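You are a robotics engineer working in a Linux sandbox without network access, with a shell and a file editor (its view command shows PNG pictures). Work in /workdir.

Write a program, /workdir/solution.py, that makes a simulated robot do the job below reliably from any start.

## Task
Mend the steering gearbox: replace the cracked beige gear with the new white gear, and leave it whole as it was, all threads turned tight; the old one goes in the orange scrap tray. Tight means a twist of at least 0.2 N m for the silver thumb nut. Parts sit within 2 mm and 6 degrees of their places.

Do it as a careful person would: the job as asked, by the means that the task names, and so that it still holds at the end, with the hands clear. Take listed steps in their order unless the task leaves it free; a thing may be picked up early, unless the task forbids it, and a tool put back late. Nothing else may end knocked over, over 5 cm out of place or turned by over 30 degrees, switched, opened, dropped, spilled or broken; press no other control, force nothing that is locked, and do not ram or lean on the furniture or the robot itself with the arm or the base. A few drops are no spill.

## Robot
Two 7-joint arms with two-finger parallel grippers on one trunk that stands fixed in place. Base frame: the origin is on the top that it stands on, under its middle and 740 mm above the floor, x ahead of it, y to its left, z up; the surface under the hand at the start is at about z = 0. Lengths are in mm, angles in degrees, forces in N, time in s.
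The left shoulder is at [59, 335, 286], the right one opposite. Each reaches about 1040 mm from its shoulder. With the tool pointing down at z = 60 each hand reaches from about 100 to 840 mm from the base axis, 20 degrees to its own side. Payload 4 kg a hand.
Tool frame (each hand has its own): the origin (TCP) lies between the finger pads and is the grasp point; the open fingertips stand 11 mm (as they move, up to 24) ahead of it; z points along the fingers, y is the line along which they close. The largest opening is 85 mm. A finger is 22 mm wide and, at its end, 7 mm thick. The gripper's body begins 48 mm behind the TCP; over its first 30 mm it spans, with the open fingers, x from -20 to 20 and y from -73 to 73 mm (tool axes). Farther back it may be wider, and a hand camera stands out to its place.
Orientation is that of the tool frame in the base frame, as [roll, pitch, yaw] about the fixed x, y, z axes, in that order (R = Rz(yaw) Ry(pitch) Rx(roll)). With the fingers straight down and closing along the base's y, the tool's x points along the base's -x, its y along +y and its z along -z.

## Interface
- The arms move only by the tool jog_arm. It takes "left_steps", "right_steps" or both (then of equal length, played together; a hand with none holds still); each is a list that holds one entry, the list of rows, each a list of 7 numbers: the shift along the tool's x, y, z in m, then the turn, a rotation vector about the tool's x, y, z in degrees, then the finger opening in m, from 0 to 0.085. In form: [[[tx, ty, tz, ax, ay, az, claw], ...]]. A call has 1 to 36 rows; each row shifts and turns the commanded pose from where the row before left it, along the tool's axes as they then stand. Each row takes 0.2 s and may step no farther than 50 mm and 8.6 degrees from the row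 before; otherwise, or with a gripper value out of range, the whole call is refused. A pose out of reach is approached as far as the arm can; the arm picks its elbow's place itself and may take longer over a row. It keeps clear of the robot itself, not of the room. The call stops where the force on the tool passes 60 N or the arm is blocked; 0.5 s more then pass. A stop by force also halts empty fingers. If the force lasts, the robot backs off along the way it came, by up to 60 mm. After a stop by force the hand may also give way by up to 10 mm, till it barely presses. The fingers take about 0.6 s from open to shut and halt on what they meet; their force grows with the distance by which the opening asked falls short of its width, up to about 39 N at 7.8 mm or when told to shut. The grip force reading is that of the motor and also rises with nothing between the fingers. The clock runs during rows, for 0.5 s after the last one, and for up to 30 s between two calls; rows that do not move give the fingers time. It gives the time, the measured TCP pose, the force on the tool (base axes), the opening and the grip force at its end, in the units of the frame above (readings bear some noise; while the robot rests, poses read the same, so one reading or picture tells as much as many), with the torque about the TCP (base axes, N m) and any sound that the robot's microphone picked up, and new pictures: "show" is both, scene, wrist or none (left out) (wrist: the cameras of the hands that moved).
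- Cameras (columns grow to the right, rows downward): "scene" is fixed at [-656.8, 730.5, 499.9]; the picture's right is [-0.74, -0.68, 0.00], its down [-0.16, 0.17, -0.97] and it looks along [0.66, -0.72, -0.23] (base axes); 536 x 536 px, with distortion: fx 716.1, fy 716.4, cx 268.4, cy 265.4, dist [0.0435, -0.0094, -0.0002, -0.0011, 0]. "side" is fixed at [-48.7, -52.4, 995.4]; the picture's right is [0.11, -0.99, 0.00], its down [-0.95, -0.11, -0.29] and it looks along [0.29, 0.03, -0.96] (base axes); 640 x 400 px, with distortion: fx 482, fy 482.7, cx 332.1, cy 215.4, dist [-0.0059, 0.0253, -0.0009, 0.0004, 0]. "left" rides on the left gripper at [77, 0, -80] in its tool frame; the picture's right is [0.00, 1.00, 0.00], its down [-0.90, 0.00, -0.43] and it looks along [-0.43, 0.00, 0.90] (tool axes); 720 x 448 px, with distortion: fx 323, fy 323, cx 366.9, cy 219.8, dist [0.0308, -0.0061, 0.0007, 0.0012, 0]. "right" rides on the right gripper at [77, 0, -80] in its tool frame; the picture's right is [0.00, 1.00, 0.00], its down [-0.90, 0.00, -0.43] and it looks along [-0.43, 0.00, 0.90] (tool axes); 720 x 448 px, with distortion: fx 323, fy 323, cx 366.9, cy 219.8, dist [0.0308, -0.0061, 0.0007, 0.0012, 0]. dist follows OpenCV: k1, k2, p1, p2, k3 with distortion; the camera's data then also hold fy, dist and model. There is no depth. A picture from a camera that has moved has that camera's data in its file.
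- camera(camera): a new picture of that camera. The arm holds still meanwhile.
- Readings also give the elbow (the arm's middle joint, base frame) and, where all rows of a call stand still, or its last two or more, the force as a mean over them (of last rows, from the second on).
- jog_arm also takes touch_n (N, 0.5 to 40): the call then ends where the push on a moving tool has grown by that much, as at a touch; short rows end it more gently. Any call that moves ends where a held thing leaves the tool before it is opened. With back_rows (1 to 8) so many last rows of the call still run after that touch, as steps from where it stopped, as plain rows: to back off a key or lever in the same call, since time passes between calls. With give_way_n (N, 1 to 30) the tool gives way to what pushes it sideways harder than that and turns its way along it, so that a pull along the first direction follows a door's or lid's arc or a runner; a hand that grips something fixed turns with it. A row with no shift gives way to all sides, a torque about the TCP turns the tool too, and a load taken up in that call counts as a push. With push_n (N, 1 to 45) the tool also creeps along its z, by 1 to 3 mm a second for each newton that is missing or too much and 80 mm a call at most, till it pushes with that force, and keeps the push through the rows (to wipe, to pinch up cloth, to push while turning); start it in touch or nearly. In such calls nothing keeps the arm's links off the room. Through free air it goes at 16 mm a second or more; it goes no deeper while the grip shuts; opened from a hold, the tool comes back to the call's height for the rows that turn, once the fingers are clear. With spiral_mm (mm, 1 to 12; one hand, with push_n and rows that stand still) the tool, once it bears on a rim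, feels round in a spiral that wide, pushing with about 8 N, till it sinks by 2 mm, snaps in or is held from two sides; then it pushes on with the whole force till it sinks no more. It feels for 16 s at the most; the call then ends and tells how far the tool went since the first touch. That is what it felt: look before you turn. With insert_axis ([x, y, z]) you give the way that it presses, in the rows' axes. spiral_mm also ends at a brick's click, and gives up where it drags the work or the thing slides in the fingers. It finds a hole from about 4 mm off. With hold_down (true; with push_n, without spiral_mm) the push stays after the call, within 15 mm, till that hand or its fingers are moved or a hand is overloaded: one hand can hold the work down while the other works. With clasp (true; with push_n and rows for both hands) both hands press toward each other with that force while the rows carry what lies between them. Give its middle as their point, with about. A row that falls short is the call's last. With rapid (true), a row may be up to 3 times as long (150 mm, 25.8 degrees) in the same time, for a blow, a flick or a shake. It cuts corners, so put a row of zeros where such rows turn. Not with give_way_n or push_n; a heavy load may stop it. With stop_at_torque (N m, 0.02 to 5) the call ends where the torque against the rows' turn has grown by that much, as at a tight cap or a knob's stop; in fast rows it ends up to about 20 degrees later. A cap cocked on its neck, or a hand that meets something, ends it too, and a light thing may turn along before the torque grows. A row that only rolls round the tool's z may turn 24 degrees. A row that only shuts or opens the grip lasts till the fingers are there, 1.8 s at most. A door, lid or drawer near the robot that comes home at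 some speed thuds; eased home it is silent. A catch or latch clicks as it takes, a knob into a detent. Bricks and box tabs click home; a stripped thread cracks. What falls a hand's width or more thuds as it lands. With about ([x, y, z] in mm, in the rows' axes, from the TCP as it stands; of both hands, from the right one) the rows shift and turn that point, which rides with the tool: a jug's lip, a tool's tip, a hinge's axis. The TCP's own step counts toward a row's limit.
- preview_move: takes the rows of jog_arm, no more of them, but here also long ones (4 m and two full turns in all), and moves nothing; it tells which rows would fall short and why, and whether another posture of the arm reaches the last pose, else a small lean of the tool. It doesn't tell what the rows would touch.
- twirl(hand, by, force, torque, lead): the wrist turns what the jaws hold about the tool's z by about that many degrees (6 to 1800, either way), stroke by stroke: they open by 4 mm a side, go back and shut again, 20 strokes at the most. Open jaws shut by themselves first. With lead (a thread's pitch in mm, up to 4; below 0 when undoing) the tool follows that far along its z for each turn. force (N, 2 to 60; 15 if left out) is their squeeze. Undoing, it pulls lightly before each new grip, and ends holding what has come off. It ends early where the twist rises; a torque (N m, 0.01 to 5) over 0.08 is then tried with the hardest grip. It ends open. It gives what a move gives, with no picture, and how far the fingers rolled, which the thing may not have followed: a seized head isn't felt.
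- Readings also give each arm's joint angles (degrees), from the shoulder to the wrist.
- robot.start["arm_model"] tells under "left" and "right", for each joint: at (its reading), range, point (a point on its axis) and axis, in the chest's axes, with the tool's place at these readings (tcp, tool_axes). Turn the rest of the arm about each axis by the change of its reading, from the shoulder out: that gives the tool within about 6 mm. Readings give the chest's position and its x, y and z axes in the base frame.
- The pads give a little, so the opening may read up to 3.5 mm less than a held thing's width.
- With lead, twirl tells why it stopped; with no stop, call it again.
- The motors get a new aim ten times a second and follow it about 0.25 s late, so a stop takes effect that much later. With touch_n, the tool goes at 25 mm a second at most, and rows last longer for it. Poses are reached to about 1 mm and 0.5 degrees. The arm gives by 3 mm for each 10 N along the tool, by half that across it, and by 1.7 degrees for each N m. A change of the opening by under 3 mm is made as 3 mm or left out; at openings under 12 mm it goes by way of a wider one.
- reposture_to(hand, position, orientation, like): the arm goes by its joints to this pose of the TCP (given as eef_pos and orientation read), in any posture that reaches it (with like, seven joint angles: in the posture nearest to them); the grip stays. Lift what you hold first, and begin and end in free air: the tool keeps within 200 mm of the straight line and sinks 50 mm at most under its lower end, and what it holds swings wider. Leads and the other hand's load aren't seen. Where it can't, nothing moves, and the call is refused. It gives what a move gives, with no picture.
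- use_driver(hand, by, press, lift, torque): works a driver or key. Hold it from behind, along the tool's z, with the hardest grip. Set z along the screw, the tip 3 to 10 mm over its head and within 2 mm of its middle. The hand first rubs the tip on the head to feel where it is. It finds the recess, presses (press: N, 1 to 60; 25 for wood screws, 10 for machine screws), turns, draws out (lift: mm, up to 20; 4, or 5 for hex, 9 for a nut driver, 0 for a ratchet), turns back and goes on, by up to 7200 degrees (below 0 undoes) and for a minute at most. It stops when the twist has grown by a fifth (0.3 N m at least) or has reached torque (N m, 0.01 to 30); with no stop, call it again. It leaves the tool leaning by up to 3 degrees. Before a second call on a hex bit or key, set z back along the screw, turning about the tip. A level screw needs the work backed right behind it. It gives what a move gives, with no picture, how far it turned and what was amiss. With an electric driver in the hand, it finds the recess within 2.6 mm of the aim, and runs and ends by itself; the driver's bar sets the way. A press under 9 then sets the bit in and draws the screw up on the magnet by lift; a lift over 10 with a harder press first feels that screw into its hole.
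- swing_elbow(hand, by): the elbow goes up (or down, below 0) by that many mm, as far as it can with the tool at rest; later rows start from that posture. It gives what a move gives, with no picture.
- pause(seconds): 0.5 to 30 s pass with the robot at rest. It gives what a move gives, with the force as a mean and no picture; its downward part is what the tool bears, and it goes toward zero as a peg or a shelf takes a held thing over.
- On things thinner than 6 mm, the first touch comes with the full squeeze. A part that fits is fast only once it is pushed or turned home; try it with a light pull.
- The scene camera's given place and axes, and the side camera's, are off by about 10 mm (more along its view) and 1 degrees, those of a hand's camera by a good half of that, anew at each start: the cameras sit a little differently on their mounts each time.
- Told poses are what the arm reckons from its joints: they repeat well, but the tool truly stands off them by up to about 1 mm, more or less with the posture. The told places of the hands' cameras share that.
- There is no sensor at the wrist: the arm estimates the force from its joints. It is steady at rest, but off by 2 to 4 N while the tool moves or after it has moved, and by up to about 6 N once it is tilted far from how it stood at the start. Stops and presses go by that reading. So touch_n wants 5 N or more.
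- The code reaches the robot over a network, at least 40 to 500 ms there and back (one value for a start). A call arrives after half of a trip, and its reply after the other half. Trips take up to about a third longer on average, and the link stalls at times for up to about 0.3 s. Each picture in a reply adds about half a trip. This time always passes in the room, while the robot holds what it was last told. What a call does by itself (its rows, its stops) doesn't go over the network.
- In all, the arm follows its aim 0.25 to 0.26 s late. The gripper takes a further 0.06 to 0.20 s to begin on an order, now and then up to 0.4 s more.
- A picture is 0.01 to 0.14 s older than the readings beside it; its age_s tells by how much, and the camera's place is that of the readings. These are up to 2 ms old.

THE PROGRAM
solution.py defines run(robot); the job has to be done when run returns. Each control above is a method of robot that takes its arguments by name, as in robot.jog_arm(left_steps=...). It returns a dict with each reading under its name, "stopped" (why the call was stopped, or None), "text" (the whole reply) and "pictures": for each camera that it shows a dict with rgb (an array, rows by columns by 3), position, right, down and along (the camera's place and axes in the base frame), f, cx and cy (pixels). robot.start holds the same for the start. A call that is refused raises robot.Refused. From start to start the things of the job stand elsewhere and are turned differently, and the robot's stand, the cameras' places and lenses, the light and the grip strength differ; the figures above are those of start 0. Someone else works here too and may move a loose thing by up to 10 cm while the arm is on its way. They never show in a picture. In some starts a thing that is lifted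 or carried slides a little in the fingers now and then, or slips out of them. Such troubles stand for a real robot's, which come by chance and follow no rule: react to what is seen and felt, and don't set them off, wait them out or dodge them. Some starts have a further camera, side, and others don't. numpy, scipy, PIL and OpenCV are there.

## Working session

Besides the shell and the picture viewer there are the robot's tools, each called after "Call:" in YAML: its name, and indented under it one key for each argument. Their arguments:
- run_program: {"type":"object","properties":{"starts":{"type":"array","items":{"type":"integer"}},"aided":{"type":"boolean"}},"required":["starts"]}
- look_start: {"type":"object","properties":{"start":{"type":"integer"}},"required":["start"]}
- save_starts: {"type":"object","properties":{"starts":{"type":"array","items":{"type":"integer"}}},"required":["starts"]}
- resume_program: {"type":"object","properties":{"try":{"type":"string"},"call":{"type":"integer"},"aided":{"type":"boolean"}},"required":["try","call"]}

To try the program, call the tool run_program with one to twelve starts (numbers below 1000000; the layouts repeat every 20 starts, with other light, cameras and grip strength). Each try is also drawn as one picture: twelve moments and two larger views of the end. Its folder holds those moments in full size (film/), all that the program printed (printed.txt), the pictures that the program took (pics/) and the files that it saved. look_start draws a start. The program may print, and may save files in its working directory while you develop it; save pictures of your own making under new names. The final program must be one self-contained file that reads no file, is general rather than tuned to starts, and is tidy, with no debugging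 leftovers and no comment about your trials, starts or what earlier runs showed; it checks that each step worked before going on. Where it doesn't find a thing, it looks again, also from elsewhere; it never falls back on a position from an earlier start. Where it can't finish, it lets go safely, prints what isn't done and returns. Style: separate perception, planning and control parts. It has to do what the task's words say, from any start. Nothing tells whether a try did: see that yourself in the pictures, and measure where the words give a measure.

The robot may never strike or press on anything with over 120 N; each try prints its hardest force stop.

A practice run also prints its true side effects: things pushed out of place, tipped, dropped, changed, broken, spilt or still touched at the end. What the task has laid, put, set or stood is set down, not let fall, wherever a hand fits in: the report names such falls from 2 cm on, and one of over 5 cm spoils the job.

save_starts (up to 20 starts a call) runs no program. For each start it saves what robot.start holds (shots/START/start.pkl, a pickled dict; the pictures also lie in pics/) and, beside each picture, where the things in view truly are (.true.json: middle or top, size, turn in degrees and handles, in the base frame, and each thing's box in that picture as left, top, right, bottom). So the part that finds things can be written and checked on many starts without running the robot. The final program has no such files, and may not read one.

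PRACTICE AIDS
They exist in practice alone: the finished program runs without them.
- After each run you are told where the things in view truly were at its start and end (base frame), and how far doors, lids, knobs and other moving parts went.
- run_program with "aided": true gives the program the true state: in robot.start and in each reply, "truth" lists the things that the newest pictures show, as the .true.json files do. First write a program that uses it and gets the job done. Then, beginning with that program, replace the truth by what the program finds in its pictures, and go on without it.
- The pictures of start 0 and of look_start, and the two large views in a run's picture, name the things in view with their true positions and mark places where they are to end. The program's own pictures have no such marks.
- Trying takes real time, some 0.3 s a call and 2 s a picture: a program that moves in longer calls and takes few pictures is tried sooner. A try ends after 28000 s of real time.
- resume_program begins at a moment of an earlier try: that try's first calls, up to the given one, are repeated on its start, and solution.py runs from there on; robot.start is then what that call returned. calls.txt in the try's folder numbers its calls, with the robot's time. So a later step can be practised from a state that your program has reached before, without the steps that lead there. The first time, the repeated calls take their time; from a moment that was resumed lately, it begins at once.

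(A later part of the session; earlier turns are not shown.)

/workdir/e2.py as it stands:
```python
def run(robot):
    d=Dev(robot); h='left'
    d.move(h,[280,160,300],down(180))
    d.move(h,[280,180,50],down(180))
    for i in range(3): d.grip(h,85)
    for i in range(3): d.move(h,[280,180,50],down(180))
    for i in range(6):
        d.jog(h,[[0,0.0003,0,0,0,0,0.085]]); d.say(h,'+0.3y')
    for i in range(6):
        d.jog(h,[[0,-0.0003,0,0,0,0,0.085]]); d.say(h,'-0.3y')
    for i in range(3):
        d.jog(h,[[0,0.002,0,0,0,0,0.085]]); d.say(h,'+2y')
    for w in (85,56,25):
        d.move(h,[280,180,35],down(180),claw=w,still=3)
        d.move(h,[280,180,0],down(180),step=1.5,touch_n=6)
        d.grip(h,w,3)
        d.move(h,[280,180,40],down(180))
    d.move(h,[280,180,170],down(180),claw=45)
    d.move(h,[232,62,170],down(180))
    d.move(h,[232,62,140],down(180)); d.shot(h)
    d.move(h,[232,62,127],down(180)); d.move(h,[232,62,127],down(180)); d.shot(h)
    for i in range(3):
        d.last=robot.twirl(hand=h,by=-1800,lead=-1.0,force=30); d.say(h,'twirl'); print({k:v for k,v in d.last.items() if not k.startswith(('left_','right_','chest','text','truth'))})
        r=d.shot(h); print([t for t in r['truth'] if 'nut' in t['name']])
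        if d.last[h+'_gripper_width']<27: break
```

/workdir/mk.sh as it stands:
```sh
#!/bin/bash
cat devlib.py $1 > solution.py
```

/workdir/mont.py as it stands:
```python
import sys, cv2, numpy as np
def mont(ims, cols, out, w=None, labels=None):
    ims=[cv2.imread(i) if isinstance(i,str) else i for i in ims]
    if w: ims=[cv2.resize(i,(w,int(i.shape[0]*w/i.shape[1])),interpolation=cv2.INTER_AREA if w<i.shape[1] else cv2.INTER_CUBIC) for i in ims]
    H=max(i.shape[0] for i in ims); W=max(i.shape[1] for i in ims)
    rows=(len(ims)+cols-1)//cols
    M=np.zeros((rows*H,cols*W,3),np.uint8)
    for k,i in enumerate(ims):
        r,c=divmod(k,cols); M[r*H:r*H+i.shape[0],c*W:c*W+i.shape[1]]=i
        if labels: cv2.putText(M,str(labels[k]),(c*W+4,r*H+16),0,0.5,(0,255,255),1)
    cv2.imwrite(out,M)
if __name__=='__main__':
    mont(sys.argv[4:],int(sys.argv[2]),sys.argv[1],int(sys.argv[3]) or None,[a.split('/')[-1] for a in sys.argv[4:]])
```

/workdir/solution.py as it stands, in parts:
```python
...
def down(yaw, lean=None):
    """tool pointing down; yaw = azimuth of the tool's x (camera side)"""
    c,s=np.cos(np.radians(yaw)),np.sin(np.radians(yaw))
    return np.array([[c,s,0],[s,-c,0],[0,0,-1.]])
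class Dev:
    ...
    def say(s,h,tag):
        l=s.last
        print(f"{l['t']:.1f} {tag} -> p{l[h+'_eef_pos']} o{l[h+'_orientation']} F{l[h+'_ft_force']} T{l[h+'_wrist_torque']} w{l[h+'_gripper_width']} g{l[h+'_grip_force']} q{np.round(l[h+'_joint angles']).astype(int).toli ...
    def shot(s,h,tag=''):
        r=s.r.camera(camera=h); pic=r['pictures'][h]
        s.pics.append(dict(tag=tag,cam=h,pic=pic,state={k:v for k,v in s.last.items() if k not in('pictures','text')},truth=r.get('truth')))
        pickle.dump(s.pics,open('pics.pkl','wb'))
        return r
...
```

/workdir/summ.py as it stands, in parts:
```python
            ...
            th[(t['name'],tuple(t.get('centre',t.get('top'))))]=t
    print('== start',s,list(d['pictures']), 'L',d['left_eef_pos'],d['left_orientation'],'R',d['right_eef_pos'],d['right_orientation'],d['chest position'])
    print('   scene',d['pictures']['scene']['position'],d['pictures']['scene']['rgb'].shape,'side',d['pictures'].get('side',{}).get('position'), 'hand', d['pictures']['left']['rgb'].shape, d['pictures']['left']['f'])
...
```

Call:
run_program:
  starts: [0]
  aided: true

```text
start 0: the program ran to its end; ended at 247 s after 48 calls; force stops 0; side effects: sg nut1 is still touched; picture: runs/003_start0/film.png
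truly, at the start (base frame, mm): new white gear middle [186.0, 266.0, 10.0], turned 3.0 degrees; blue middle gear middle [200.0, -17.0, 76.0], turned -90.0 degrees; red output gear middle [200.0, -54.0, 93.0], turned -90.0 degrees; silver bridge plate middle [200.0, -15.0, 96.0], turned -90.0 degrees; silver thumb nut middle [168.0, 62.0, 108.0], turned -90.0 degrees; silver thumb nut middle [232.0, 62.0, 108.0], turned -90.0 degrees; silver thumb nut middle [200.0, -94.0, 108.0], turned -90.0 degrees; cracked beige gear middle [200.0, 21.0, 66.0], turned -90.0 degrees; scrap top [200.0, -290.0, 4.0], turned -90.0 degrees; gearbox leaflet middle [451.0, -83.0, 133.0], turned -82.0 degrees; motor pinion middle [200.0, 58.0, 61.0], turned to 0.0 degrees (shut 0.0, open 360.0); orange scrap tray middle [200.0, -290.0, 15.0], turned -90.0 degrees
truly, at the end (base frame, mm): new white gear middle [186.0, 266.0, 10.0], turned 3.0 degrees; blue middle gear middle [200.0, -17.0, 76.0], turned -90.0 degrees; red output gear middle [200.0, -54.0, 93.0], turned -90.0 degrees; silver bridge plate middle [200.0, -15.0, 96.0], turned -90.0 degrees; silver thumb nut middle [168.0, 62.0, 108.0], turned -90.0 degrees; silver thumb nut middle [232.0, 62.0, 120.0], turned 61.0 degrees; silver thumb nut middle [200.0, -94.0, 108.0], turned -90.0 degrees; cracked beige gear middle [200.0, 21.0, 66.0], turned -90.0 degrees; scrap top [200.0, -290.0, 4.0], turned -90.0 degrees; motor pinion middle [200.0, 58.0, 61.0], turned to 0.0 degrees (shut 0.0, open 360.0); gearbox leaflet middle [451.0, -83.0, 133.0], turned -82.0 degrees; orange scrap tray middle [200.0, -290.0, 15.0], turned -90.0 degrees
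truly, parts that move: motor pinion turns from 0 (shut) to 360 (open) degrees: 0 at the start, 0 to 0 on the way, 0 at the end
.1, -180.0] F[0.0, 0.0, 1.0] T[-0.08, -0.07, 0.02] w45.1 g0.1 q[18, 24, -51, 123, 27, 45, 94] 
43.2 move [232  62 127] -> p[231.3, 62.6, 126.8] o[-179.8, 0.1, -180.0] F[-0.8, 0.6, 0.5] T[-0.07, -0.2, -0.02] w45.1 g0.1 q[20, 26, -49, 124, 29, 42, 92] 
44.0 move [232  62 127] -> p[232.6, 61.7, 126.8] o[-179.7, 0.1, -180.0] F[-0.5, 0.0, 0.7] T[-0.18, -0.11, -0.13] w45.1 g0.1 q[20, 26, -49, 124, 29, 42, 92] 
106.5 twirl -> p[232.1, 62.1, 129.2] o[-179.7, -0.4, 130.0] F[-0.5, -0.2, 0.4] T[-0.03, -0.18, 0.01] w37.7 g0.1 q[78, 18, 27, 125, -14, 39, -172] 
{'stopped': None, 't': 106.5, 'fingers rolled': -850.0, 'strokes': 5, 'pictures': {}}
[{'name': 'silver thumb nut', 'centre': [168.0, 62.0, 108.0], 'size': [25.0, 25.0, 16.0], 'yaw': -90.0, 'tilt': 0, 'foot_top_z': [100.0, 116.0]}, {'name': 'silver thumb nut', 'centre': [232.0, 62.0, 110.0], 'size': [25.0, 25.0, 16.0], 'yaw': 40.0, 'tilt': 0, 'foot_top_z': [102.0, 118.0]}, {'name': 'silver thumb nut', 'centre': [200.0, -94.0, 108.0], 'size': [25.0, 25.0, 16.0], 'yaw': -90.0, 'tilt': 0, 'foot_top_z': [100.0, 116.0]}]
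177.9 twirl -> p[232.5, 62.0, 131.4] o[-179.4, -0.1, 149.7] F[0.6, 0.3, 1.4] T[-0.17, 0.04, -0.02] w37.7 g0.2 q[97, 22, 52, 126, -27, 43, -176] 
{'stopped': None, 't': 177.9, 'fingers rolled': -740.0, 'strokes': 5, 'pictures': {}}
[{'name': 'silver thumb nut', 'centre': [168.0, 62.0, 108.0], 'size': [25.0, 25.0, 16.0], 'yaw': -90.0, 'tilt': 0, 'foot_top_z': [100.0, 116.0]}, {'name': 'silver thumb nut', 'centre': [232.0, 62.0, 112.0], 'size': [25.0, 25.0, 16.0], 'yaw': 60.0, 'tilt': 0, 'foot_top_z': [104.0, 120.0]}, {'name': 'silver thumb nut', 'centre': [200.0, -94.0, 108.0], 'size': [25.0, 25.0, 16.0], 'yaw': -90.0, 'tilt': 0, 'foot_top_z': [100.0, 116.0]}]
246.5 twirl -> p[232.1, 61.7, 138.4] o[-179.9, -0.1, 149.9] F[0.0, -0.9, -0.2] T[0.2, -0.03, -0.04] w24.7 g38.9 q[104, 25, 62, 126, -30, 47, -172] it has come off its thread and is still held
{'stopped': 'it has come off its thread and is still held', 't': 246.5, 'fingers rolled': -720.0, 'strokes': 5, 'pictures': {}}
[{'name': 'silver thumb nut', 'centre': [168.0, 62.0, 108.0], 'size': [25.0, 25.0, 16.0], 'yaw': -90.0, 'tilt': 0, 'foot_top_z': [100.0, 116.0]}, {'name': 'silver thumb nut', 'centre': [232.0, 62.0, 120.0], 'size': [25.0, 25.0, 16.0], 'yaw': 61.0, 'tilt': 1, 'foot_top_z': [111.0, 128.0]}, {'name': 'silver thumb nut', 'centre': [200.0, -94.0, 108.0], 'size': [25.0, 25.0, 16.0], 'yaw': -90.0, 'tilt': 0, 'foot_top_z': [100.0, 116.0]}]
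```

```bash
cd /workdir; R=runs/003_start0; head -44 $R/printed.txt | cut -c1-210 ; python3 mont.py v/a.png 2 0 $(ls $R/pics/*left.png | tail -4)
```

```text
1.4 move [280 160 300] -> p[279.2, 160.2, 300.0] o[179.9, 0.3, -180.0] F[0.5, -1.3, 1.0] T[0.06, 0.07, -0.06] w85.2 g0.1 q[-20, -3, -54, 110, -3, 72, 147] 
3.6 move [280 180  50] -> p[280.0, 179.0, 50.5] o[180.0, -0.3, -180.0] F[0.8, -0.6, 1.0] T[-0.04, 0.06, -0.06] w85.2 g0.0 q[12, 30, -29, 138, 42, 21, 102] 
4.3 grip 85 -> p[279.8, 179.1, 50.1] o[180.0, -0.3, -180.0] F[0.1, -0.1, 0.7] T[-0.08, 0.01, -0.01] w85.2 g0.1 q[12, 30, -29, 138, 42, 21, 102] 
5.1 grip 85 -> p[279.8, 179.1, 50.2] o[180.0, -0.3, -180.0] F[0.2, -0.2, 0.9] T[-0.05, 0.01, 0.01] w85.2 g0.1 q[12, 30, -29, 138, 42, 21, 102] 
5.8 grip 85 -> p[279.8, 179.1, 50.2] o[180.0, -0.3, -180.0] F[0.1, -0.1, 0.8] T[-0.07, 0.01, -0.01] w85.2 g0.0 q[12, 30, -29, 138, 42, 21, 102] 
6.7 move [280 180  50] -> p[279.8, 180.5, 49.6] o[180.0, -0.3, -180.0] F[0.5, -0.8, 0.7] T[-0.03, 0.09, 0.03] w85.2 g0.0 q[12, 30, -29, 138, 43, 21, 102] 
7.4 move [280 180  50] -> p[279.8, 179.5, 50.5] o[-180.0, 0.4, -180.0] F[-0.1, -0.2, 0.4] T[-0.06, 0.04, -0.11] w85.2 g0.0 q[13, 29, -28, 138, 44, 20, 100] 
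8.2 move [280 180  50] -> p[280.0, 180.0, 49.6] o[-179.6, 0.1, 180.0] F[0.1, -0.3, 0.0] T[-0.11, -0.01, -0.03] w85.2 g0.0 q[12, 30, -28, 138, 43, 20, 101] 
8.9 +0.3y -> p[280.0, 180.1, 49.5] o[-179.6, 0.0, 180.0] F[0.1, -0.3, 0.2] T[-0.1, -0.02, -0.03] w85.2 g0.1 q[12, 30, -28, 138, 43, 20, 101] 
9.7 +0.3y -> p[279.9, 180.5, 49.5] o[-179.6, 0.1, 180.0] F[0.6, -0.3, 0.7] T[-0.14, 0.16, -0.04] w85.2 g0.0 q[12, 30, -28, 138, 43, 20, 101] 
10.4 +0.3y -> p[279.9, 180.4, 49.4] o[-179.6, 0.0, 180.0] F[0.4, 0.0, 0.8] T[-0.16, 0.13, -0.04] w85.2 g0.0 q[12, 30, -28, 138, 43, 20, 101] 
11.2 +0.3y -> p[280.0, 182.1, 49.2] o[-179.6, 0.0, 180.0] F[1.0, 0.2, 0.5] T[-0.21, 0.16, -0.07] w85.2 g0.1 q[12, 30, -28, 139, 44, 20, 101] 
11.9 +0.3y -> p[280.0, 182.1, 49.3] o[-179.6, 0.1, 180.0] F[0.9, 0.2, 0.6] T[-0.21, 0.15, -0.07] w85.2 g0.1 q[12, 30, -28, 139, 44, 20, 101] 
12.7 +0.3y -> p[280.0, 182.1, 49.3] o[-179.6, 0.0, 180.0] F[0.9, 0.4, 0.5] T[-0.25, 0.15, -0.06] w85.2 g0.1 q[12, 30, -28, 139, 44, 20, 101] 
13.4 -0.3y -> p[280.0, 182.1, 49.3] o[-179.6, 0.0, 180.0] F[0.9, 0.3, 0.4] T[-0.22, 0.14, -0.07] w85.2 g0.0 q[12, 30, -28, 139, 44, 20, 101] 
14.2 -0.3y -> p[280.0, 182.1, 49.3] o[-179.6, 0.0, 180.0] F[0.9, 0.1, 0.4] T[-0.2, 0.15, -0.06] w85.2 g0.1 q[12, 30, -28, 139, 44, 20, 101] 
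14.9 -0.3y -> p[280.1, 180.9, 49.3] o[-179.7, 0.0, -180.0] F[0.9, 0.2, -0.2] T[-0.07, 0.1, -0.05] w85.2 g0.0 q[12, 30, -28, 138, 43, 20, 101] 
15.7 -0.3y -> p[280.1, 181.2, 49.3] o[-179.6, 0.0, 180.0] F[0.8, -0.1, -0.1] T[-0.04, 0.1, -0.08] w85.2 g0.1 q[12, 30, -28, 138, 43, 20, 101] 
16.4 -0.3y -> p[280.1, 181.2, 49.3] o[-179.6, 0.0, 180.0] F[0.7, -0.1, -0.1] T[-0.05, 0.09, -0.08] w85.2 g0.0 q[12, 30, -28, 138, 43, 20, 101] 
17.2 -0.3y -> p[279.9, 179.9, 49.4] o[-179.6, 0.0, 180.0] F[0.8, -1.0, -0.1] T[0.1, 0.18, 0.08] w85.2 g0.1 q[12, 30, -28, 138, 43, 20, 101] 
17.9 +2y -> p[280.2, 181.9, 49.0] o[-179.6, 0.0, 180.0] F[-0.2, -1.4, -0.6] T[0.1, -0.01, -0.07] w85.2 g0.1 q[12, 30, -28, 139, 44, 20, 101] 
18.7 +2y -> p[280.2, 184.0, 49.2] o[-179.6, 0.0, 180.0] F[0.0, -1.4, 0.3] T[0.06, 0.01, 0.01] w85.2 g0.1 q[11, 30, -28, 139, 44, 19, 102] 
19.4 +2y -> p[280.2, 186.2, 50.5] o[-179.6, 0.1, -179.9] F[-0.6, -1.0, 0.0] T[0.07, -0.15, -0.08] w85.2 g0.1 q[11, 29, -28, 139, 44, 20, 102] 
20.8 move [280 180  35] -> p[279.5, 180.5, 34.2] o[179.4, -0.2, 180.0] F[-0.4, 0.5, 1.6] T[-0.12, -0.05, 0.0] w85.2 g0.2 q[17, 32, -23, 139, 47, 17, 97] 
25.0 move [280 180   0] -> p[279.6, 179.9, 10.8] o[-179.9, -0.2, 179.9] F[0.3, -1.6, 2.4] T[0.15, 0.01, 0.01] w85.2 g0.2 q[24, 35, -14, 140, 54, 9, 92] stopped in row 18 (left hand): the force on the tool chang
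26.1 grip 85 -> p[279.6, 179.9, 10.8] o[-179.9, -0.2, 179.9] F[0.2, -1.9, 2.4] T[0.15, 0.0, 0.0] w85.2 g0.1 q[24, 35, -14, 140, 54, 9, 92] 
26.9 move [280 180  40] -> p[280.3, 180.0, 40.4] o[180.0, 0.6, 180.0] F[-0.4, -0.2, -0.6] T[-0.01, -0.06, 0.15] w85.2 g0.0 q[16, 31, -25, 139, 48, 17, 97] 
28.2 move [280 180  35] -> p[279.7, 180.5, 35.0] o[180.0, -0.2, -180.0] F[-0.2, 0.4, -0.3] T[-0.25, 0.05, 0.12] w56.4 g0.0 q[16, 32, -24, 139, 48, 17, 97] 
31.2 move [280 180   0] -> p[279.2, 179.9, 19.9] o[180.0, -0.2, -180.0] F[0.0, -0.3, 1.5] T[-0.07, 0.03, 0.06] w56.4 g0.0 q[20, 34, -18, 140, 52, 12, 93] stopped in row 12 (left hand): the force on the tool cha
32.4 grip 56 -> p[279.3, 179.9, 19.9] o[180.0, -0.2, -180.0] F[-0.1, -0.3, 1.3] T[-0.08, 0.05, 0.07] w56.4 g0.9 q[20, 34, -18, 140, 52, 12, 93] 
33.2 move [280 180  40] -> p[280.4, 180.4, 39.8] o[180.0, -0.1, 179.9] F[-0.7, 0.1, -0.7] T[-0.06, -0.15, -0.05] w56.4 g0.2 q[14, 31, -26, 139, 47, 18, 98] 
34.5 move [280 180  35] -> p[279.4, 180.3, 35.1] o[180.0, -0.1, -180.0] F[0.0, -0.5, 1.1] T[-0.07, 0.04, -0.01] w25.2 g0.1 q[15, 32, -25, 139, 48, 17, 96] 
37.1 move [280 180   0] -> p[280.1, 179.8, 23.7] o[180.0, -0.1, -180.0] F[-1.2, -0.3, 1.9] T[-0.01, -0.3, 0.03] w25.2 g0.1 q[19, 34, -20, 139, 52, 14, 93] stopped in row 10 (left hand): the force on the tool ch
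38.2 grip 25 -> p[280.1, 179.8, 23.8] o[180.0, -0.1, -180.0] F[-1.1, -0.1, 1.8] T[0.0, -0.28, 0.03] w25.2 g0.1 q[19, 34, -20, 139, 52, 14, 93] 
39.0 move [280 180  40] -> p[279.7, 179.8, 40.2] o[-180.0, 0.0, -180.0] F[-0.1, -1.3, 0.1] T[0.07, -0.11, 0.02] w25.2 g0.0 q[14, 31, -27, 139, 47, 18, 97] 
40.3 move [280 180 170] -> p[280.3, 180.8, 169.7] o[-179.9, 0.1, -180.0] F[-0.2, -0.3, -0.8] T[-0.01, -0.07, 0.11] w45.1 g0.0 q[-17, 13, -59, 128, 16, 46, 128] 
41.7 move [232  62 170] -> p[231.5, 60.9, 170.3] o[179.8, 0.0, 180.0] F[0.6, 0.0, -0.1] T[-0.08, 0.09, -0.05] w45.1 g0.0 q[15, 21, -54, 120, 22, 50, 98] 
42.4 move [232  62 140] -> p[232.4, 62.1, 140.5] o[-180.0, -0.1, -180.0] F[0.0, 0.0, 1.0] T[-0.08, -0.07, 0.02] w45.1 g0.1 q[18, 24, -51, 123, 27, 45, 94] 
43.2 move [232  62 127] -> p[231.3, 62.6, 126.8] o[-179.8, 0.1, -180.0] F[-0.8, 0.6, 0.5] T[-0.07, -0.2, -0.02] w45.1 g0.1 q[20, 26, -49, 124, 29, 42, 92] 
44.0 move [232  62 127] -> p[232.6, 61.7, 126.8] o[-179.7, 0.1, -180.0] F[-0.5, 0.0, 0.7] T[-0.18, -0.11, -0.13] w45.1 g0.1 q[20, 26, -49, 124, 29, 42, 92] 
106.5 twirl -> p[232.1, 62.1, 129.2] o[-179.7, -0.4, 130.0] F[-0.5, -0.2, 0.4] T[-0.03, -0.18, 0.01] w37.7 g0.1 q[78, 18, 27, 125, -14, 39, -172] 
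{'stopped': None, 't': 106.5, 'fingers rolled': -850.0, 'strokes': 5, 'pictures': {}}
[{'name': 'silver thumb nut', 'centre': [168.0, 62.0, 108.0], 'size': [25.0, 25.0, 16.0], 'yaw': -90.0, 'tilt': 0, 'foot_top_z': [100.0, 116.0]}, {'name': 'silver thumb nut', 'centre': [232.0, 62.0, 110.0], 'si
177.9 twirl -> p[232.5, 62.0, 131.4] o[-179.4, -0.1, 149.7] F[0.6, 0.3, 1.4] T[-0.17, 0.04, -0.02] w37.7 g0.2 q[97, 22, 52, 126, -27, 43, -176] 
```

View /workdir/v/a.png

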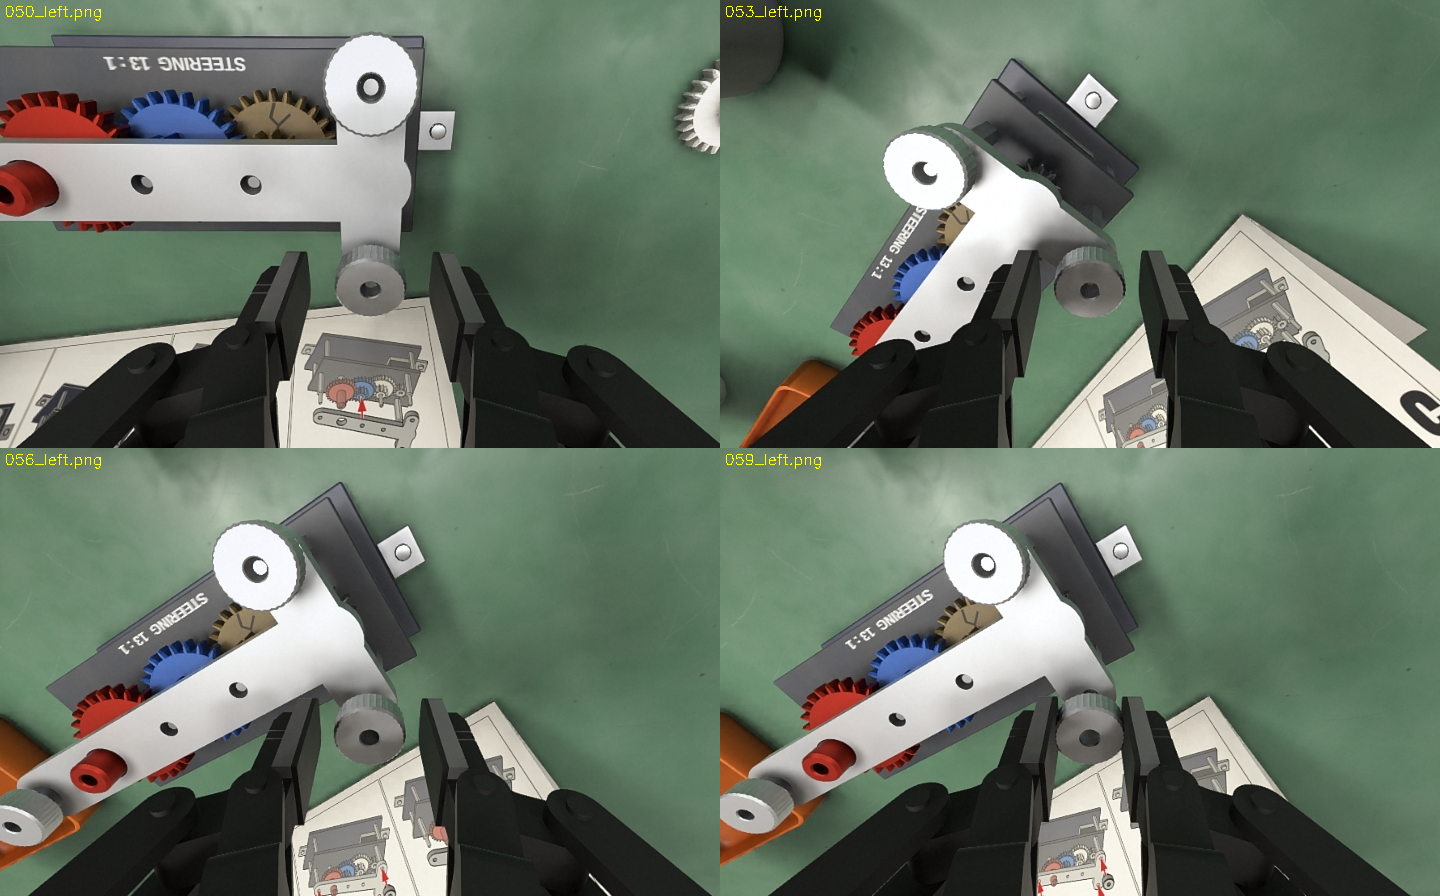

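```bash
cd /workdir; cat > devlib.py <<'E'
import numpy as np, cv2, pickle, os, time
from scipy.spatial.transform import Rotation as Rot
def down(yaw):
    """tool pointing down; yaw = azimuth of the tool's x (camera side)"""
    c,s=np.cos(np.radians(yaw)),np.sin(np.radians(yaw))
    return np.array([[c,s,0],[s,-c,0],[0,0,-1.]])
def tip(w): return 10.8+np.sqrt(57.15**2-(37.6-(85-w)/2)**2)-43.04
class Dev:
    def __init__(s,robot,h='left'):
        s.r=robot; s.h=h; s.last=robot.start; s.claw=min(85,robot.start[h+'_gripper_width']); s.pics=[]; s.sync()
        if robot.start[h+'_grip_force']>10: s.claw=0
    def pose(s):
        h=s.h
        return np.array(s.last[h+'_eef_pos'],float), Rot.from_euler('xyz',s.last[h+'_orientation'],degrees=True).as_matrix()
    def sync(s): s.cmd=s.pose()
    def yaw(s): R=s.cmd[1]; return np.degrees(np.arctan2(R[1,0],R[0,0]))
    def rows(s,p1,R1=None,step=40,astep=8):
        p0,R0=s.cmd
        if R1 is None: R1=R0
        p1=np.array(p1,float)
        rv=Rot.from_matrix(R0.T@R1).as_rotvec()
        n=max(1,int(np.ceil(max(np.linalg.norm(p1-p0)/step,np.degrees(np.linalg.norm(rv))/astep))))
        out=[];R=R0
        for i in range(n):
            out.append([*(R.T@(p1-p0)/n/1000),*np.degrees(rv/n),s.claw/1000]); R=R@Rot.from_rotvec(rv/n).as_matrix()
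        return out
    def jog(s,rows,**k):
        rows=[[float(x) for x in r] for r in rows]
        for i in range(0,len(rows),36):
            s.last=s.r.jog_arm(**{s.h+'_steps':[rows[i:i+36]]},**k)
            p,R=s.cmd
            for r in rows[i:i+36]:
                p=p+R@np.array(r[:3])*1000; R=R@Rot.from_rotvec(r[3:6],degrees=True).as_matrix()
            s.cmd=p,R
            if s.last['stopped'] or 'push_n' in k or 'give_way_n' in k or np.linalg.norm(s.pose()[0]-p)>6: s.sync()
            if s.last['stopped']: break
        return s.last
    def move(s,p,yaw=None,claw=None,step=40,astep=8,still=0,**k):
        if claw is not None: s.claw=claw
        R=None if yaw is None else (down(yaw) if np.isscalar(yaw) else yaw)
        s.jog(s.rows(p,R,step,astep)+[[0,0,0,0,0,0,s.claw/1000]]*still,**k); s.say('move %s'%np.round(p,1)); return s.last
    def rel(s,d,**k): return s.move(s.cmd[0]+d,**k)
    def roll(s,a,dz=0,astep=20,still=0,**k):
        n=int(np.ceil(abs(a)/astep))
        s.jog([[0,0,dz/n/1000,0,0,a/n,s.claw/1000]]*n+[[0,0,0,0,0,0,s.claw/1000]]*still,**k); s.say('roll %s'%a)
    def grip(s,w,n=1,**k):
        s.claw=w; s.jog([[0,0,0,0,0,0,w/1000]]*n,**k); s.say('grip %s'%w)
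    def F(s): return np.array(s.last[s.h+'_ft_force'])
    def say(s,tag):
        l=s.last;h=s.h
        o=l[h+'_orientation']; o=[round((o[0])%360-180,1),o[1],o[2]]
        print(f"{l['t']:.0f} {tag} -> p{l[h+'_eef_pos']} o{o} F{l[h+'_ft_force']} Tz{l[h+'_wrist_torque'][2]} w{l[h+'_gripper_width']} g{l[h+'_grip_force']} q{np.round(l[h+'_joint angles']).astype(int).tolist()} {l['stopped'] or ''} {l.get('sound') or ''}".replace(', ',','))
    def shot(s,tag='',cam=None):
        cam=cam or s.h
        r=s.r.camera(camera=cam); pic=r['pictures'][cam]
        s.pics.append(dict(tag=tag,cam=cam,pic=pic,state={k:v for k,v in s.last.items() if k not in('pictures','text')},truth=r.get('truth')))
        pickle.dump(s.pics,open('pics.pkl','wb'))
        return r
    def truth(s,key,shot=True):
        tr=(s.shot(key) if shot else s.last).get('truth') or []
        out=[t for t in tr if any(k in t['name'] for k in key.split())]
        print('   TRUTH',[(t['name'].split()[-2],t['centre'],t.get('yaw',t.get('now')),t.get('tilt')) for t in out])
        return out
E
cat > e3.py <<'E'
def run(robot):
    d=Dev(robot)
    d.move([280,160,300],180)
    for (x,y),park in (((232,62),(300,200)),((168,62),(300,150)),((200,-94),(350,200))):
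        d.move([x,y,170],150,claw=40)
        d.move([x,y,127.5],150)
        for k in range(12):
            d.grip(0)
            d.roll(-240,-240/360)
            if k>=5:
                z=d.cmd[0][2]
                d.rel([0,0,3],still=2); 
                if d.F()[2]>-4 and d.pose()[0][2]>z+2: break
                d.rel([0,0,-3])
            d.grip(36); d.roll(240)
        d.truth('nut')
        d.rel([0,0,40]); d.roll(210)
        d.move([*park,170],180); d.move([*park,40],180); d.move([*park,20],step=1.5,touch_n=6); d.grip(40); d.move([*park,100]); d.truth('nut'); d.move([*park,170])
    d.move([220,-15,170],180,claw=85); d.shot()
    d.move([200,62,150],180); d.shot()
    d.move([200,0,150],270,claw=50); d.shot()
    d.move([200,0,116.5],270); d.grip(0); d.shot()
    d.rel([0,0,30],step=3); d.truth('bridge gear')
    d.rel([0,0,30]);
    d.move([400,330,170],270); d.move([400,330,35]); d.move([400,330,15],step=1.5,touch_n=6); d.grip(50); d.move([400,330,170]); d.truth('bridge')
    d.move([220,-15,170],180,claw=85); d.shot()
    d.move([200,-15,130],270); d.shot()
    d.move([230,-15,130],360); d.shot()
    d.move([200,-54,130],270,claw=72);
    d.move([200,-54,95],270); d.shot()
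E
./mk.sh e3.py
```

```text
(no output)
```

Call:
run_program:
  starts: [0]
  aided: true

```text
start 0: the program ran to its end; ended at 382 s after 205 calls; force stops 0; side effects: none; picture: runs/004_start0/film.png
truly, at the start (base frame, mm): new white gear middle [186.0, 266.0, 10.0], turned 3.0 degrees; blue middle gear middle [200.0, -17.0, 76.0], turned -90.0 degrees; red output gear middle [200.0, -54.0, 93.0], turned -90.0 degrees; silver bridge plate middle [200.0, -15.0, 96.0], turned -90.0 degrees; silver thumb nut middle [168.0, 62.0, 108.0], turned -90.0 degrees; silver thumb nut middle [232.0, 62.0, 108.0], turned -90.0 degrees; silver thumb nut middle [200.0, -94.0, 108.0], turned -90.0 degrees; cracked beige gear middle [200.0, 21.0, 66.0], turned -90.0 degrees; scrap top [200.0, -290.0, 4.0], turned -90.0 degrees; gearbox leaflet middle [451.0, -83.0, 133.0], turned -82.0 degrees; motor pinion middle [200.0, 58.0, 61.0], turned to 0.0 degrees (shut 0.0, open 360.0); orange scrap tray middle [200.0, -290.0, 15.0], turned -90.0 degrees
truly, at the end (base frame, mm): new white gear middle [186.0, 266.0, 10.0], turned 3.0 degrees; blue middle gear middle [200.0, -17.0, 76.0], turned -90.0 degrees; red output gear middle [200.0, -54.0, 93.0], turned -90.0 degrees; silver bridge plate middle [400.0, 315.0, 4.0], turned -90.0 degrees; silver thumb nut middle [299.0, 150.0, 8.0], turned -56.0 degrees; silver thumb nut middle [300.0, 200.0, 8.0], turned -57.0 degrees; silver thumb nut middle [350.0, 201.0, 8.0], turned -57.0 degrees; cracked beige gear middle [200.0, 21.0, 66.0], turned -90.0 degrees; scrap top [200.0, -290.0, 4.0], turned -90.0 degrees; motor pinion middle [200.0, 58.0, 61.0], turned to 0.0 degrees (shut 0.0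, open 360.0); gearbox leaflet middle [451.0, -83.0, 133.0], turned -82.0 degrees; orange scrap tray middle [200.0, -290.0, 15.0], turned -90.0 degrees
truly, parts that move: motor pinion turns from 0 (shut) to 360 (open) degrees: 0 at the start, 0 to 0 on the way, 0 at the end
61.3,149.3] o[-0.2,0.2,-179.9] F[0.1,-1.0,0.6] Tz-0.01 w85.2 g0.2 q[8,52,-94,124,56,73,52]  
354 move [200   0 150] -> p[199.0,-1.0,149.8] o[0.3,-0.1,-90.0] F[-0.4,0.6,-0.2] Tz0.05 w50.4 g0.0 q[21,37,-68,115,42,57,-21]  
354 move [200.    0.  116.5] -> p[198.7,-0.6,115.9] o[0.3,-0.1,-90.1] F[-1.3,-0.7,1.0] Tz0.01 w50.4 g0.1 q[24,40,-65,118,48,53,-25]  
356 grip 0 -> p[199.2,-0.4,116.0] o[0.4,-0.1,-90.1] F[0.1,0.3,2.1] Tz0.07 w28.1 g38.7 q[24,40,-65,118,48,53,-25]  
358 move [200.    0.  146.5] -> p[199.1,-1.3,146.2] o[0.4,-0.1,-90.0] F[0.5,0.0,-1.6] Tz-0.08 w28.1 g39.2 q[22,38,-68,115,43,57,-22]  
   TRUTH [('white', [186.0, 266.0, 10.0], 3.0, 0), ('middle', [200.0, -17.0, 76.0], -90.0, 0), ('output', [200.0, -54.0, 93.0], -90.0, 0), ('bridge', [199.0, -15.0, 126.0], -90.0, 0), ('beige', [200.0, 21.0, 66.0], -90.0, 0), ('gearbox', [451.0, -83.0, 133.0], -82.0, 0)]
359 move [200.    0.  176.5] -> p[199.0,-1.3,176.2] o[0.4,-0.2,-90.0] F[0.1,0.5,-1.7] Tz0.02 w28.1 g38.5 q[19,35,-72,113,39,61,-18]  
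362 move [400 330 170] -> p[398.5,330.1,169.3] o[0.3,-0.2,-90.0] F[-0.6,-0.7,-2.2] Tz-0.05 w28.1 g39.2 q[-53,47,-88,117,51,70,34]  
364 move [400 330  35] -> p[399.8,329.6,34.9] o[0.1,0.0,-90.0] F[0.3,0.9,-1.7] Tz-0.05 w28.1 g38.5 q[-43,58,-69,125,72,56,20]  
366 move [400 330  15] -> p[400.4,329.1,24.0] o[0.2,-0.1,-90.0] F[-0.1,-1.1,1.7] Tz0.01 w28.1 g39.1 q[-43,60,-68,125,74,56,18] stopped in row 11 (left hand): the force on the tool changed by as much as was asked; the commanded pose now lies on the row's line,as far along as the tool got 
368 grip 50 -> p[399.8,329.9,24.1] o[0.2,-0.1,-90.0] F[0.4,-1.9,-0.3] Tz-0.01 w50.4 g0.0 q[-43,60,-68,125,74,56,18]  
369 move [400 330 170] -> p[399.5,330.5,169.8] o[0.3,-0.1,-90.0] F[-0.4,-0.1,-0.9] Tz-0.09 w50.4 g0.1 q[-53,46,-87,116,50,70,35]  
   TRUTH [('bridge', [400.0, 315.0, 4.0], -90.0, 0)]
372 move [220 -15 170] -> p[218.5,-14.8,170.0] o[-0.4,-0.1,-179.9] F[0.8,0.7,-0.5] Tz0.06 w85.2 g0.0 q[17,53,-88,109,54,77,59]  
375 move [200 -15 130] -> p[200.1,-14.3,130.9] o[-0.1,0.0,-90.0] F[-0.2,-0.8,0.9] Tz-0.07 w85.2 g0.1 q[26,39,-63,114,43,55,-20]  
378 move [230 -15 130] -> p[229.8,-14.2,130.5] o[0.0,0.2,0.0] F[-0.6,-0.2,-0.2] Tz-0.05 w85.2 g0.1 q[36,30,-39,112,25,47,-88]  
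381 move [200 -54 130] -> p[199.2,-53.2,130.8] o[0.0,0.1,-89.9] F[1.2,0.3,0.1] Tz0.1 w72.5 g0.0 q[31,42,-62,107,44,58,-22]  
382 move [200 -54  95] -> p[199.3,-53.0,95.5] o[0.0,0.2,-90.0] F[-0.6,0.7,0.5] Tz0.01 w72.5 g0.0 q[33,45,-58,110,48,54,-24]
```

```bash
cd /workdir; R=$(ls -d runs/* | tail -1); (head -42 $R/printed.txt; echo ...; grep -A1 TRUTH $R/printed.txt | grep TRUTH; tail -22 $R/printed.txt) | cut -c1-230 ; python3 mont.py v/a.png 3 660 $(ls $R/pics/*left.png | tail -12)
```

```text
1 move [280 160 300] -> p[279.3,159.8,299.7] o[-0.1,0.3,-180.0] F[0.3,-1.3,1.0] Tz-0.06 w85.2 g0.1 q[-20,-3,-54,110,-2,72,147]  
3 move [232  62 170] -> p[231.4,62.3,169.8] o[0.0,0.1,150.0] F[-0.1,-0.7,0.3] Tz0.03 w40.3 g0.0 q[12,22,-58,120,24,50,126]  
4 move [232.   62.  127.5] -> p[231.6,62.0,127.3] o[0.0,0.1,150.0] F[-0.7,-1.3,0.9] Tz0.07 w40.3 g0.1 q[18,27,-52,124,31,43,119]  
5 grip 0 -> p[231.4,62.1,127.6] o[0.0,0.1,150.0] F[-0.5,-2.1,0.5] Tz0.05 w24.7 g38.3 q[18,27,-52,124,31,43,119]  
9 roll -240 -> p[232.4,62.2,128.2] o[-0.3,-0.1,30.3] F[2.9,3.3,-1.7] Tz0.08 w24.7 g38.8 q[113,41,85,127,-50,60,-30]  
11 grip 36 -> p[232.3,62.1,128.1] o[-0.3,-0.1,30.7] F[-0.5,-0.7,0.1] Tz0.05 w36.5 g0.1 q[113,41,85,127,-50,60,-30]  
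15 roll 240 -> p[230.6,61.6,128.7] o[0.0,0.2,150.2] F[0.2,-0.1,0.4] Tz0.0 w36.5 g0.0 q[6,48,-83,124,55,64,92]  
16 grip 0 -> p[231.1,62.2,128.6] o[-0.2,0.2,150.2] F[1.7,1.6,0.8] Tz-0.09 w24.7 g38.9 q[6,48,-83,124,55,64,92]  
19 roll -240 -> p[232.5,62.5,128.9] o[-0.4,-0.4,30.5] F[2.6,3.8,-1.4] Tz0.07 w24.7 g38.9 q[113,41,85,127,-49,60,-30]  
22 grip 36 -> p[233.7,61.8,128.8] o[-0.1,0.2,29.9] F[0.0,-0.7,0.3] Tz0.0 w36.7 g0.0 q[112,41,84,126,-49,60,-30]  
25 roll 240 -> p[232.3,61.7,129.8] o[0.0,0.0,149.9] F[-0.4,-1.2,0.4] Tz-0.04 w36.5 g0.1 q[5,48,-83,123,55,64,92]  
26 grip 0 -> p[232.0,61.9,129.3] o[0.0,0.1,149.8] F[1.1,0.5,1.4] Tz-0.02 w24.7 g38.6 q[5,48,-83,123,55,64,92]  
30 roll -240 -> p[232.0,62.0,129.5] o[-0.3,0.0,30.1] F[1.4,1.8,-0.1] Tz-0.02 w24.7 g39.0 q[113,41,85,127,-49,60,-30]  
31 grip 36 -> p[232.0,61.8,130.6] o[-0.3,0.0,29.8] F[-0.2,-0.9,0.4] Tz-0.11 w36.5 g0.1 q[113,40,85,127,-49,60,-30]  
34 roll 240 -> p[231.8,61.5,131.1] o[0.1,0.2,149.9] F[0.1,0.4,0.6] Tz0.07 w36.5 g0.1 q[5,48,-84,123,55,64,92]  
35 grip 0 -> p[232.1,61.8,131.2] o[-0.1,0.2,149.9] F[1.6,0.9,0.8] Tz-0.05 w24.7 g39.0 q[5,48,-84,123,55,64,92]  
38 roll -240 -> p[231.6,61.9,131.6] o[-0.3,0.0,30.0] F[2.2,2.7,-2.5] Tz0.07 w24.7 g38.3 q[113,40,85,127,-48,60,-30]  
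40 grip 36 -> p[231.6,61.8,131.6] o[-0.3,0.0,29.9] F[0.4,-1.0,0.2] Tz0.0 w36.5 g0.1 q[113,40,85,127,-48,60,-30]  
44 roll 240 -> p[231.6,61.7,132.5] o[0.1,0.2,149.8] F[-0.6,-0.8,0.4] Tz-0.15 w36.5 g0.1 q[5,48,-84,123,55,64,93]  
44 grip 0 -> p[231.8,62.0,132.7] o[0.0,0.2,149.9] F[0.9,-0.3,0.5] Tz-0.2 w24.7 g39.0 q[5,47,-84,123,55,64,93]  
48 roll -240 -> p[232.1,61.8,133.2] o[-0.3,0.1,30.5] F[2.4,3.7,-1.3] Tz-0.11 w24.7 g38.5 q[113,40,86,126,-48,60,-31]  
49 grip 36 -> p[232.0,61.7,133.2] o[-0.4,0.1,30.4] F[0.8,-0.2,-0.4] Tz-0.06 w35.5 g0.1 q[113,40,85,126,-48,60,-31]  
52 roll 240 -> p[232.4,61.3,134.3] o[0.4,0.1,149.7] F[-0.4,0.3,1.2] Tz-0.12 w35.5 g0.0 q[5,47,-84,123,54,64,94]  
54 grip 0 -> p[231.8,62.2,133.1] o[0.0,0.0,149.9] F[1.4,1.8,1.2] Tz0.11 w24.7 g39.1 q[5,47,-83,123,54,64,93]  
57 roll -240 -> p[232.0,62.0,133.8] o[-0.2,-0.3,30.3] F[4.6,4.2,-4.3] Tz0.01 w24.7 g39.1 q[114,40,85,126,-48,60,-31]  
58 move [232.   62.  134.5] -> p[232.0,62.0,133.8] o[0.0,-0.3,30.3] F[4.9,0.5,-12.3] Tz0.02 w24.7 g38.6 q[114,40,85,126,-48,60,-32]  
59 move [232.   62.  131.5] -> p[232.0,61.9,133.8] o[0.0,-0.3,30.2] F[3.6,1.9,-3.9] Tz0.01 w24.7 g38.9 q[114,40,85,126,-48,60,-32]  
60 grip 36 -> p[231.9,61.8,133.8] o[-0.1,-0.3,30.2] F[1.6,0.5,0.7] Tz0.01 w36.5 g0.2 q[114,40,85,126,-48,60,-32]  
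64 roll 240 -> p[232.3,61.0,134.7] o[0.1,-0.1,149.9] F[1.2,0.8,0.2] Tz-0.01 w36.5 g0.0 q[5,47,-84,123,54,64,93]  
64 grip 0 -> p[232.5,61.5,134.6] o[-0.1,-0.1,150.0] F[2.4,1.8,1.1] Tz-0.03 w24.5 g39.1 q[5,47,-84,123,54,64,93]  
68 roll -240 -> p[231.6,61.7,135.2] o[-0.2,-0.1,30.4] F[3.5,1.0,-4.6] Tz-0.07 w24.5 g39.0 q[114,40,85,126,-48,60,-32]  
69 move [232.   62.  135.2] -> p[231.5,61.7,135.2] o[-0.2,-0.2,30.4] F[4.8,-0.1,-10.4] Tz-0.05 w24.5 g39.4 q[114,40,86,126,-48,60,-32]  
70 move [232.   62.  132.2] -> p[231.5,61.7,135.2] o[-0.3,-0.3,30.4] F[3.0,1.4,-3.9] Tz-0.01 w24.5 g37.9 q[114,40,86,126,-48,60,-32]  
71 grip 36 -> p[231.4,61.5,135.2] o[-0.4,-0.3,30.5] F[1.1,-1.6,-0.4] Tz-0.2 w36.5 g0.0 q[114,40,86,126,-48,60,-32]  
75 roll 240 -> p[232.6,61.3,135.4] o[0.3,0.2,150.1] F[0.4,-0.1,0.2] Tz0.05 w36.5 g0.1 q[5,47,-84,123,54,64,93]  
76 grip 0 -> p[232.8,61.5,135.9] o[0.1,0.3,150.2] F[0.9,-0.1,1.1] Tz0.16 w24.7 g39.0 q[5,47,-84,123,54,64,93]  
79 roll -240 -> p[231.1,61.4,136.5] o[-0.2,0.2,30.0] F[-0.5,-0.3,0.3] Tz-0.01 w24.7 g38.7 q[114,40,85,126,-47,60,-31]  
80 move [232.   62.  135.8] -> p[231.1,61.4,136.5] o[-0.1,0.1,30.0] F[-0.4,-3.3,-8.8] Tz0.01 w24.7 g38.4 q[114,40,85,126,-47,60,-32]  
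81 move [232.   62.  132.8] -> p[231.1,61.3,136.5] o[-0.1,0.1,30.0] F[-2.0,-1.7,0.0] Tz0.02 w24.7 g38.7 q[114,40,85,126,-47,60,-32]  
82 grip 36 -> p[232.0,62.1,136.6] o[-0.1,0.2,30.0] F[0.5,-0.6,0.3] Tz-0.03 w35.5 g0.0 q[113,40,85,126,-47,60,-32]  
86 roll 240 -> p[232.2,61.8,137.1] o[-0.1,0.1,150.0] F[-0.4,0.3,0.9] Tz-0.02 w35.5 g0.0 q[5,47,-84,123,54,64,94]  
87 grip 0 -> p[232.1,61.9,137.1] o[-0.1,0.1,150.0] F[0.1,0.3,1.5] Tz-0.01 w24.7 g38.6 q[5,47,-84,123,54,64,94]  
...
   TRUTH [('thumb', [168.0, 62.0, 108.0], -90.0, 0), ('thumb', [232.0, 62.0, 118.0], 153.0, 1), ('thumb', [200.0, -94.0, 108.0], -90.0, 0)]
   TRUTH [('thumb', [168.0, 62.0, 108.0], -90.0, 0), ('thumb', [300.0, 200.0, 8.0], -57.0, 0), ('thumb', [200.0, -94.0, 108.0], -90.0, 0)]
   TRUTH [('thumb', [169.0, 62.0, 118.0], 154.0, 0), ('thumb', [300.0, 200.0, 8.0], -57.0, 0), ('thumb', [200.0, -94.0, 108.0], -90.0, 0)]
   TRUTH [('thumb', [299.0, 150.0, 8.0], -56.0, 0), ('thumb', [300.0, 200.0, 8.0], -57.0, 0), ('thumb', [200.0, -94.0, 108.0], -90.0, 0)]
   TRUTH [('thumb', [299.0, 150.0, 8.0], -56.0, 0), ('thumb', [300.0, 200.0, 8.0], -57.0, 0), ('thumb', [199.0, -94.0, 118.0], 153.0, 0)]
   TRUTH [('thumb', [299.0, 150.0, 8.0], -56.0, 0), ('thumb', [300.0, 200.0, 8.0], -57.0, 0), ('thumb', [350.0, 201.0, 8.0], -57.0, 0)]
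   TRUTH [('white', [186.0, 266.0, 10.0], 3.0, 0), ('middle', [200.0, -17.0, 76.0], -90.0, 0), ('output', [200.0, -54.0, 93.0], -90.0, 0), ('bridge', [199.0, -15.0, 126.0], -90.0, 0), ('beige', [200.0, 21.0, 66.0], -90.0, 0), ('ge
   TRUTH [('bridge', [400.0, 315.0, 4.0], -90.0, 0)]
345 move [350 200 100] -> p[350.2,199.7,100.4] o[-0.2,-0.1,180.0] F[0.2,0.1,-0.6] Tz-0.14 w40.3 g0.0 q[-25,68,-96,125,69,82,80]  
   TRUTH [('thumb', [299.0, 150.0, 8.0], -56.0, 0), ('thumb', [300.0, 200.0, 8.0], -57.0, 0), ('thumb', [350.0, 201.0, 8.0], -57.0, 0)]
346 move [350 200 170] -> p[349.7,199.5,170.2] o[-0.2,-0.1,180.0] F[0.5,0.7,-0.5] Tz-0.06 w40.3 g0.1 q[-27,62,-104,120,59,87,85]  
348 move [220 -15 170] -> p[219.0,-15.0,169.7] o[-0.4,0.3,-179.8] F[-0.6,-0.1,-0.2] Tz-0.07 w85.2 g0.0 q[17,54,-89,109,56,78,58]  
350 move [200  62 150] -> p[198.8,61.3,149.3] o[-0.2,0.2,-179.9] F[0.1,-1.0,0.6] Tz-0.01 w85.2 g0.2 q[8,52,-94,124,56,73,52]  
354 move [200   0 150] -> p[199.0,-1.0,149.8] o[0.3,-0.1,-90.0] F[-0.4,0.6,-0.2] Tz0.05 w50.4 g0.0 q[21,37,-68,115,42,57,-21]  
354 move [200.    0.  116.5] -> p[198.7,-0.6,115.9] o[0.3,-0.1,-90.1] F[-1.3,-0.7,1.0] Tz0.01 w50.4 g0.1 q[24,40,-65,118,48,53,-25]  
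356 grip 0 -> p[199.2,-0.4,116.0] o[0.4,-0.1,-90.1] F[0.1,0.3,2.1] Tz0.07 w28.1 g38.7 q[24,40,-65,118,48,53,-25]  
358 move [200.    0.  146.5] -> p[199.1,-1.3,146.2] o[0.4,-0.1,-90.0] F[0.5,0.0,-1.6] Tz-0.08 w28.1 g39.2 q[22,38,-68,115,43,57,-22]  
   TRUTH [('white', [186.0, 266.0, 10.0], 3.0, 0), ('middle', [200.0, -17.0, 76.0], -90.0, 0), ('output', [200.0, -54.0, 93.0], -90.0, 0), ('bridge', [199.0, -15.0, 126.0], -90.0, 0), ('beige', [200.0, 21.0, 66.0], -90.0, 0), ('ge
359 move [200.    0.  176.5] -> p[199.0,-1.3,176.2] o[0.4,-0.2,-90.0] F[0.1,0.5,-1.7] Tz0.02 w28.1 g38.5 q[19,35,-72,113,39,61,-18]  
362 move [400 330 170] -> p[398.5,330.1,169.3] o[0.3,-0.2,-90.0] F[-0.6,-0.7,-2.2] Tz-0.05 w28.1 g39.2 q[-53,47,-88,117,51,70,34]  
364 move [400 330  35] -> p[399.8,329.6,34.9] o[0.1,0.0,-90.0] F[0.3,0.9,-1.7] Tz-0.05 w28.1 g38.5 q[-43,58,-69,125,72,56,20]  
366 move [400 330  15] -> p[400.4,329.1,24.0] o[0.2,-0.1,-90.0] F[-0.1,-1.1,1.7] Tz0.01 w28.1 g39.1 q[-43,60,-68,125,74,56,18] stopped in row 11 (left hand): the force on the tool changed by as much as was asked; the commanded pos
368 grip 50 -> p[399.8,329.9,24.1] o[0.2,-0.1,-90.0] F[0.4,-1.9,-0.3] Tz-0.01 w50.4 g0.0 q[-43,60,-68,125,74,56,18]  
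369 move [400 330 170] -> p[399.5,330.5,169.8] o[0.3,-0.1,-90.0] F[-0.4,-0.1,-0.9] Tz-0.09 w50.4 g0.1 q[-53,46,-87,116,50,70,35]  
   TRUTH [('bridge', [400.0, 315.0, 4.0], -90.0, 0)]
372 move [220 -15 170] -> p[218.5,-14.8,170.0] o[-0.4,-0.1,-179.9] F[0.8,0.7,-0.5] Tz0.06 w85.2 g0.0 q[17,53,-88,109,54,77,59]  
375 move [200 -15 130] -> p[200.1,-14.3,130.9] o[-0.1,0.0,-90.0] F[-0.2,-0.8,0.9] Tz-0.07 w85.2 g0.1 q[26,39,-63,114,43,55,-20]  
378 move [230 -15 130] -> p[229.8,-14.2,130.5] o[0.0,0.2,0.0] F[-0.6,-0.2,-0.2] Tz-0.05 w85.2 g0.1 q[36,30,-39,112,25,47,-88]  
381 move [200 -54 130] -> p[199.2,-53.2,130.8] o[0.0,0.1,-89.9] F[1.2,0.3,0.1] Tz0.1 w72.5 g0.0 q[31,42,-62,107,44,58,-22]  
382 move [200 -54  95] -> p[199.3,-53.0,95.5] o[0.0,0.2,-90.0] F[-0.6,0.7,0.5] Tz0.01 w72.5 g0.0 q[33,45,-58,110,48,54,-24]  
```

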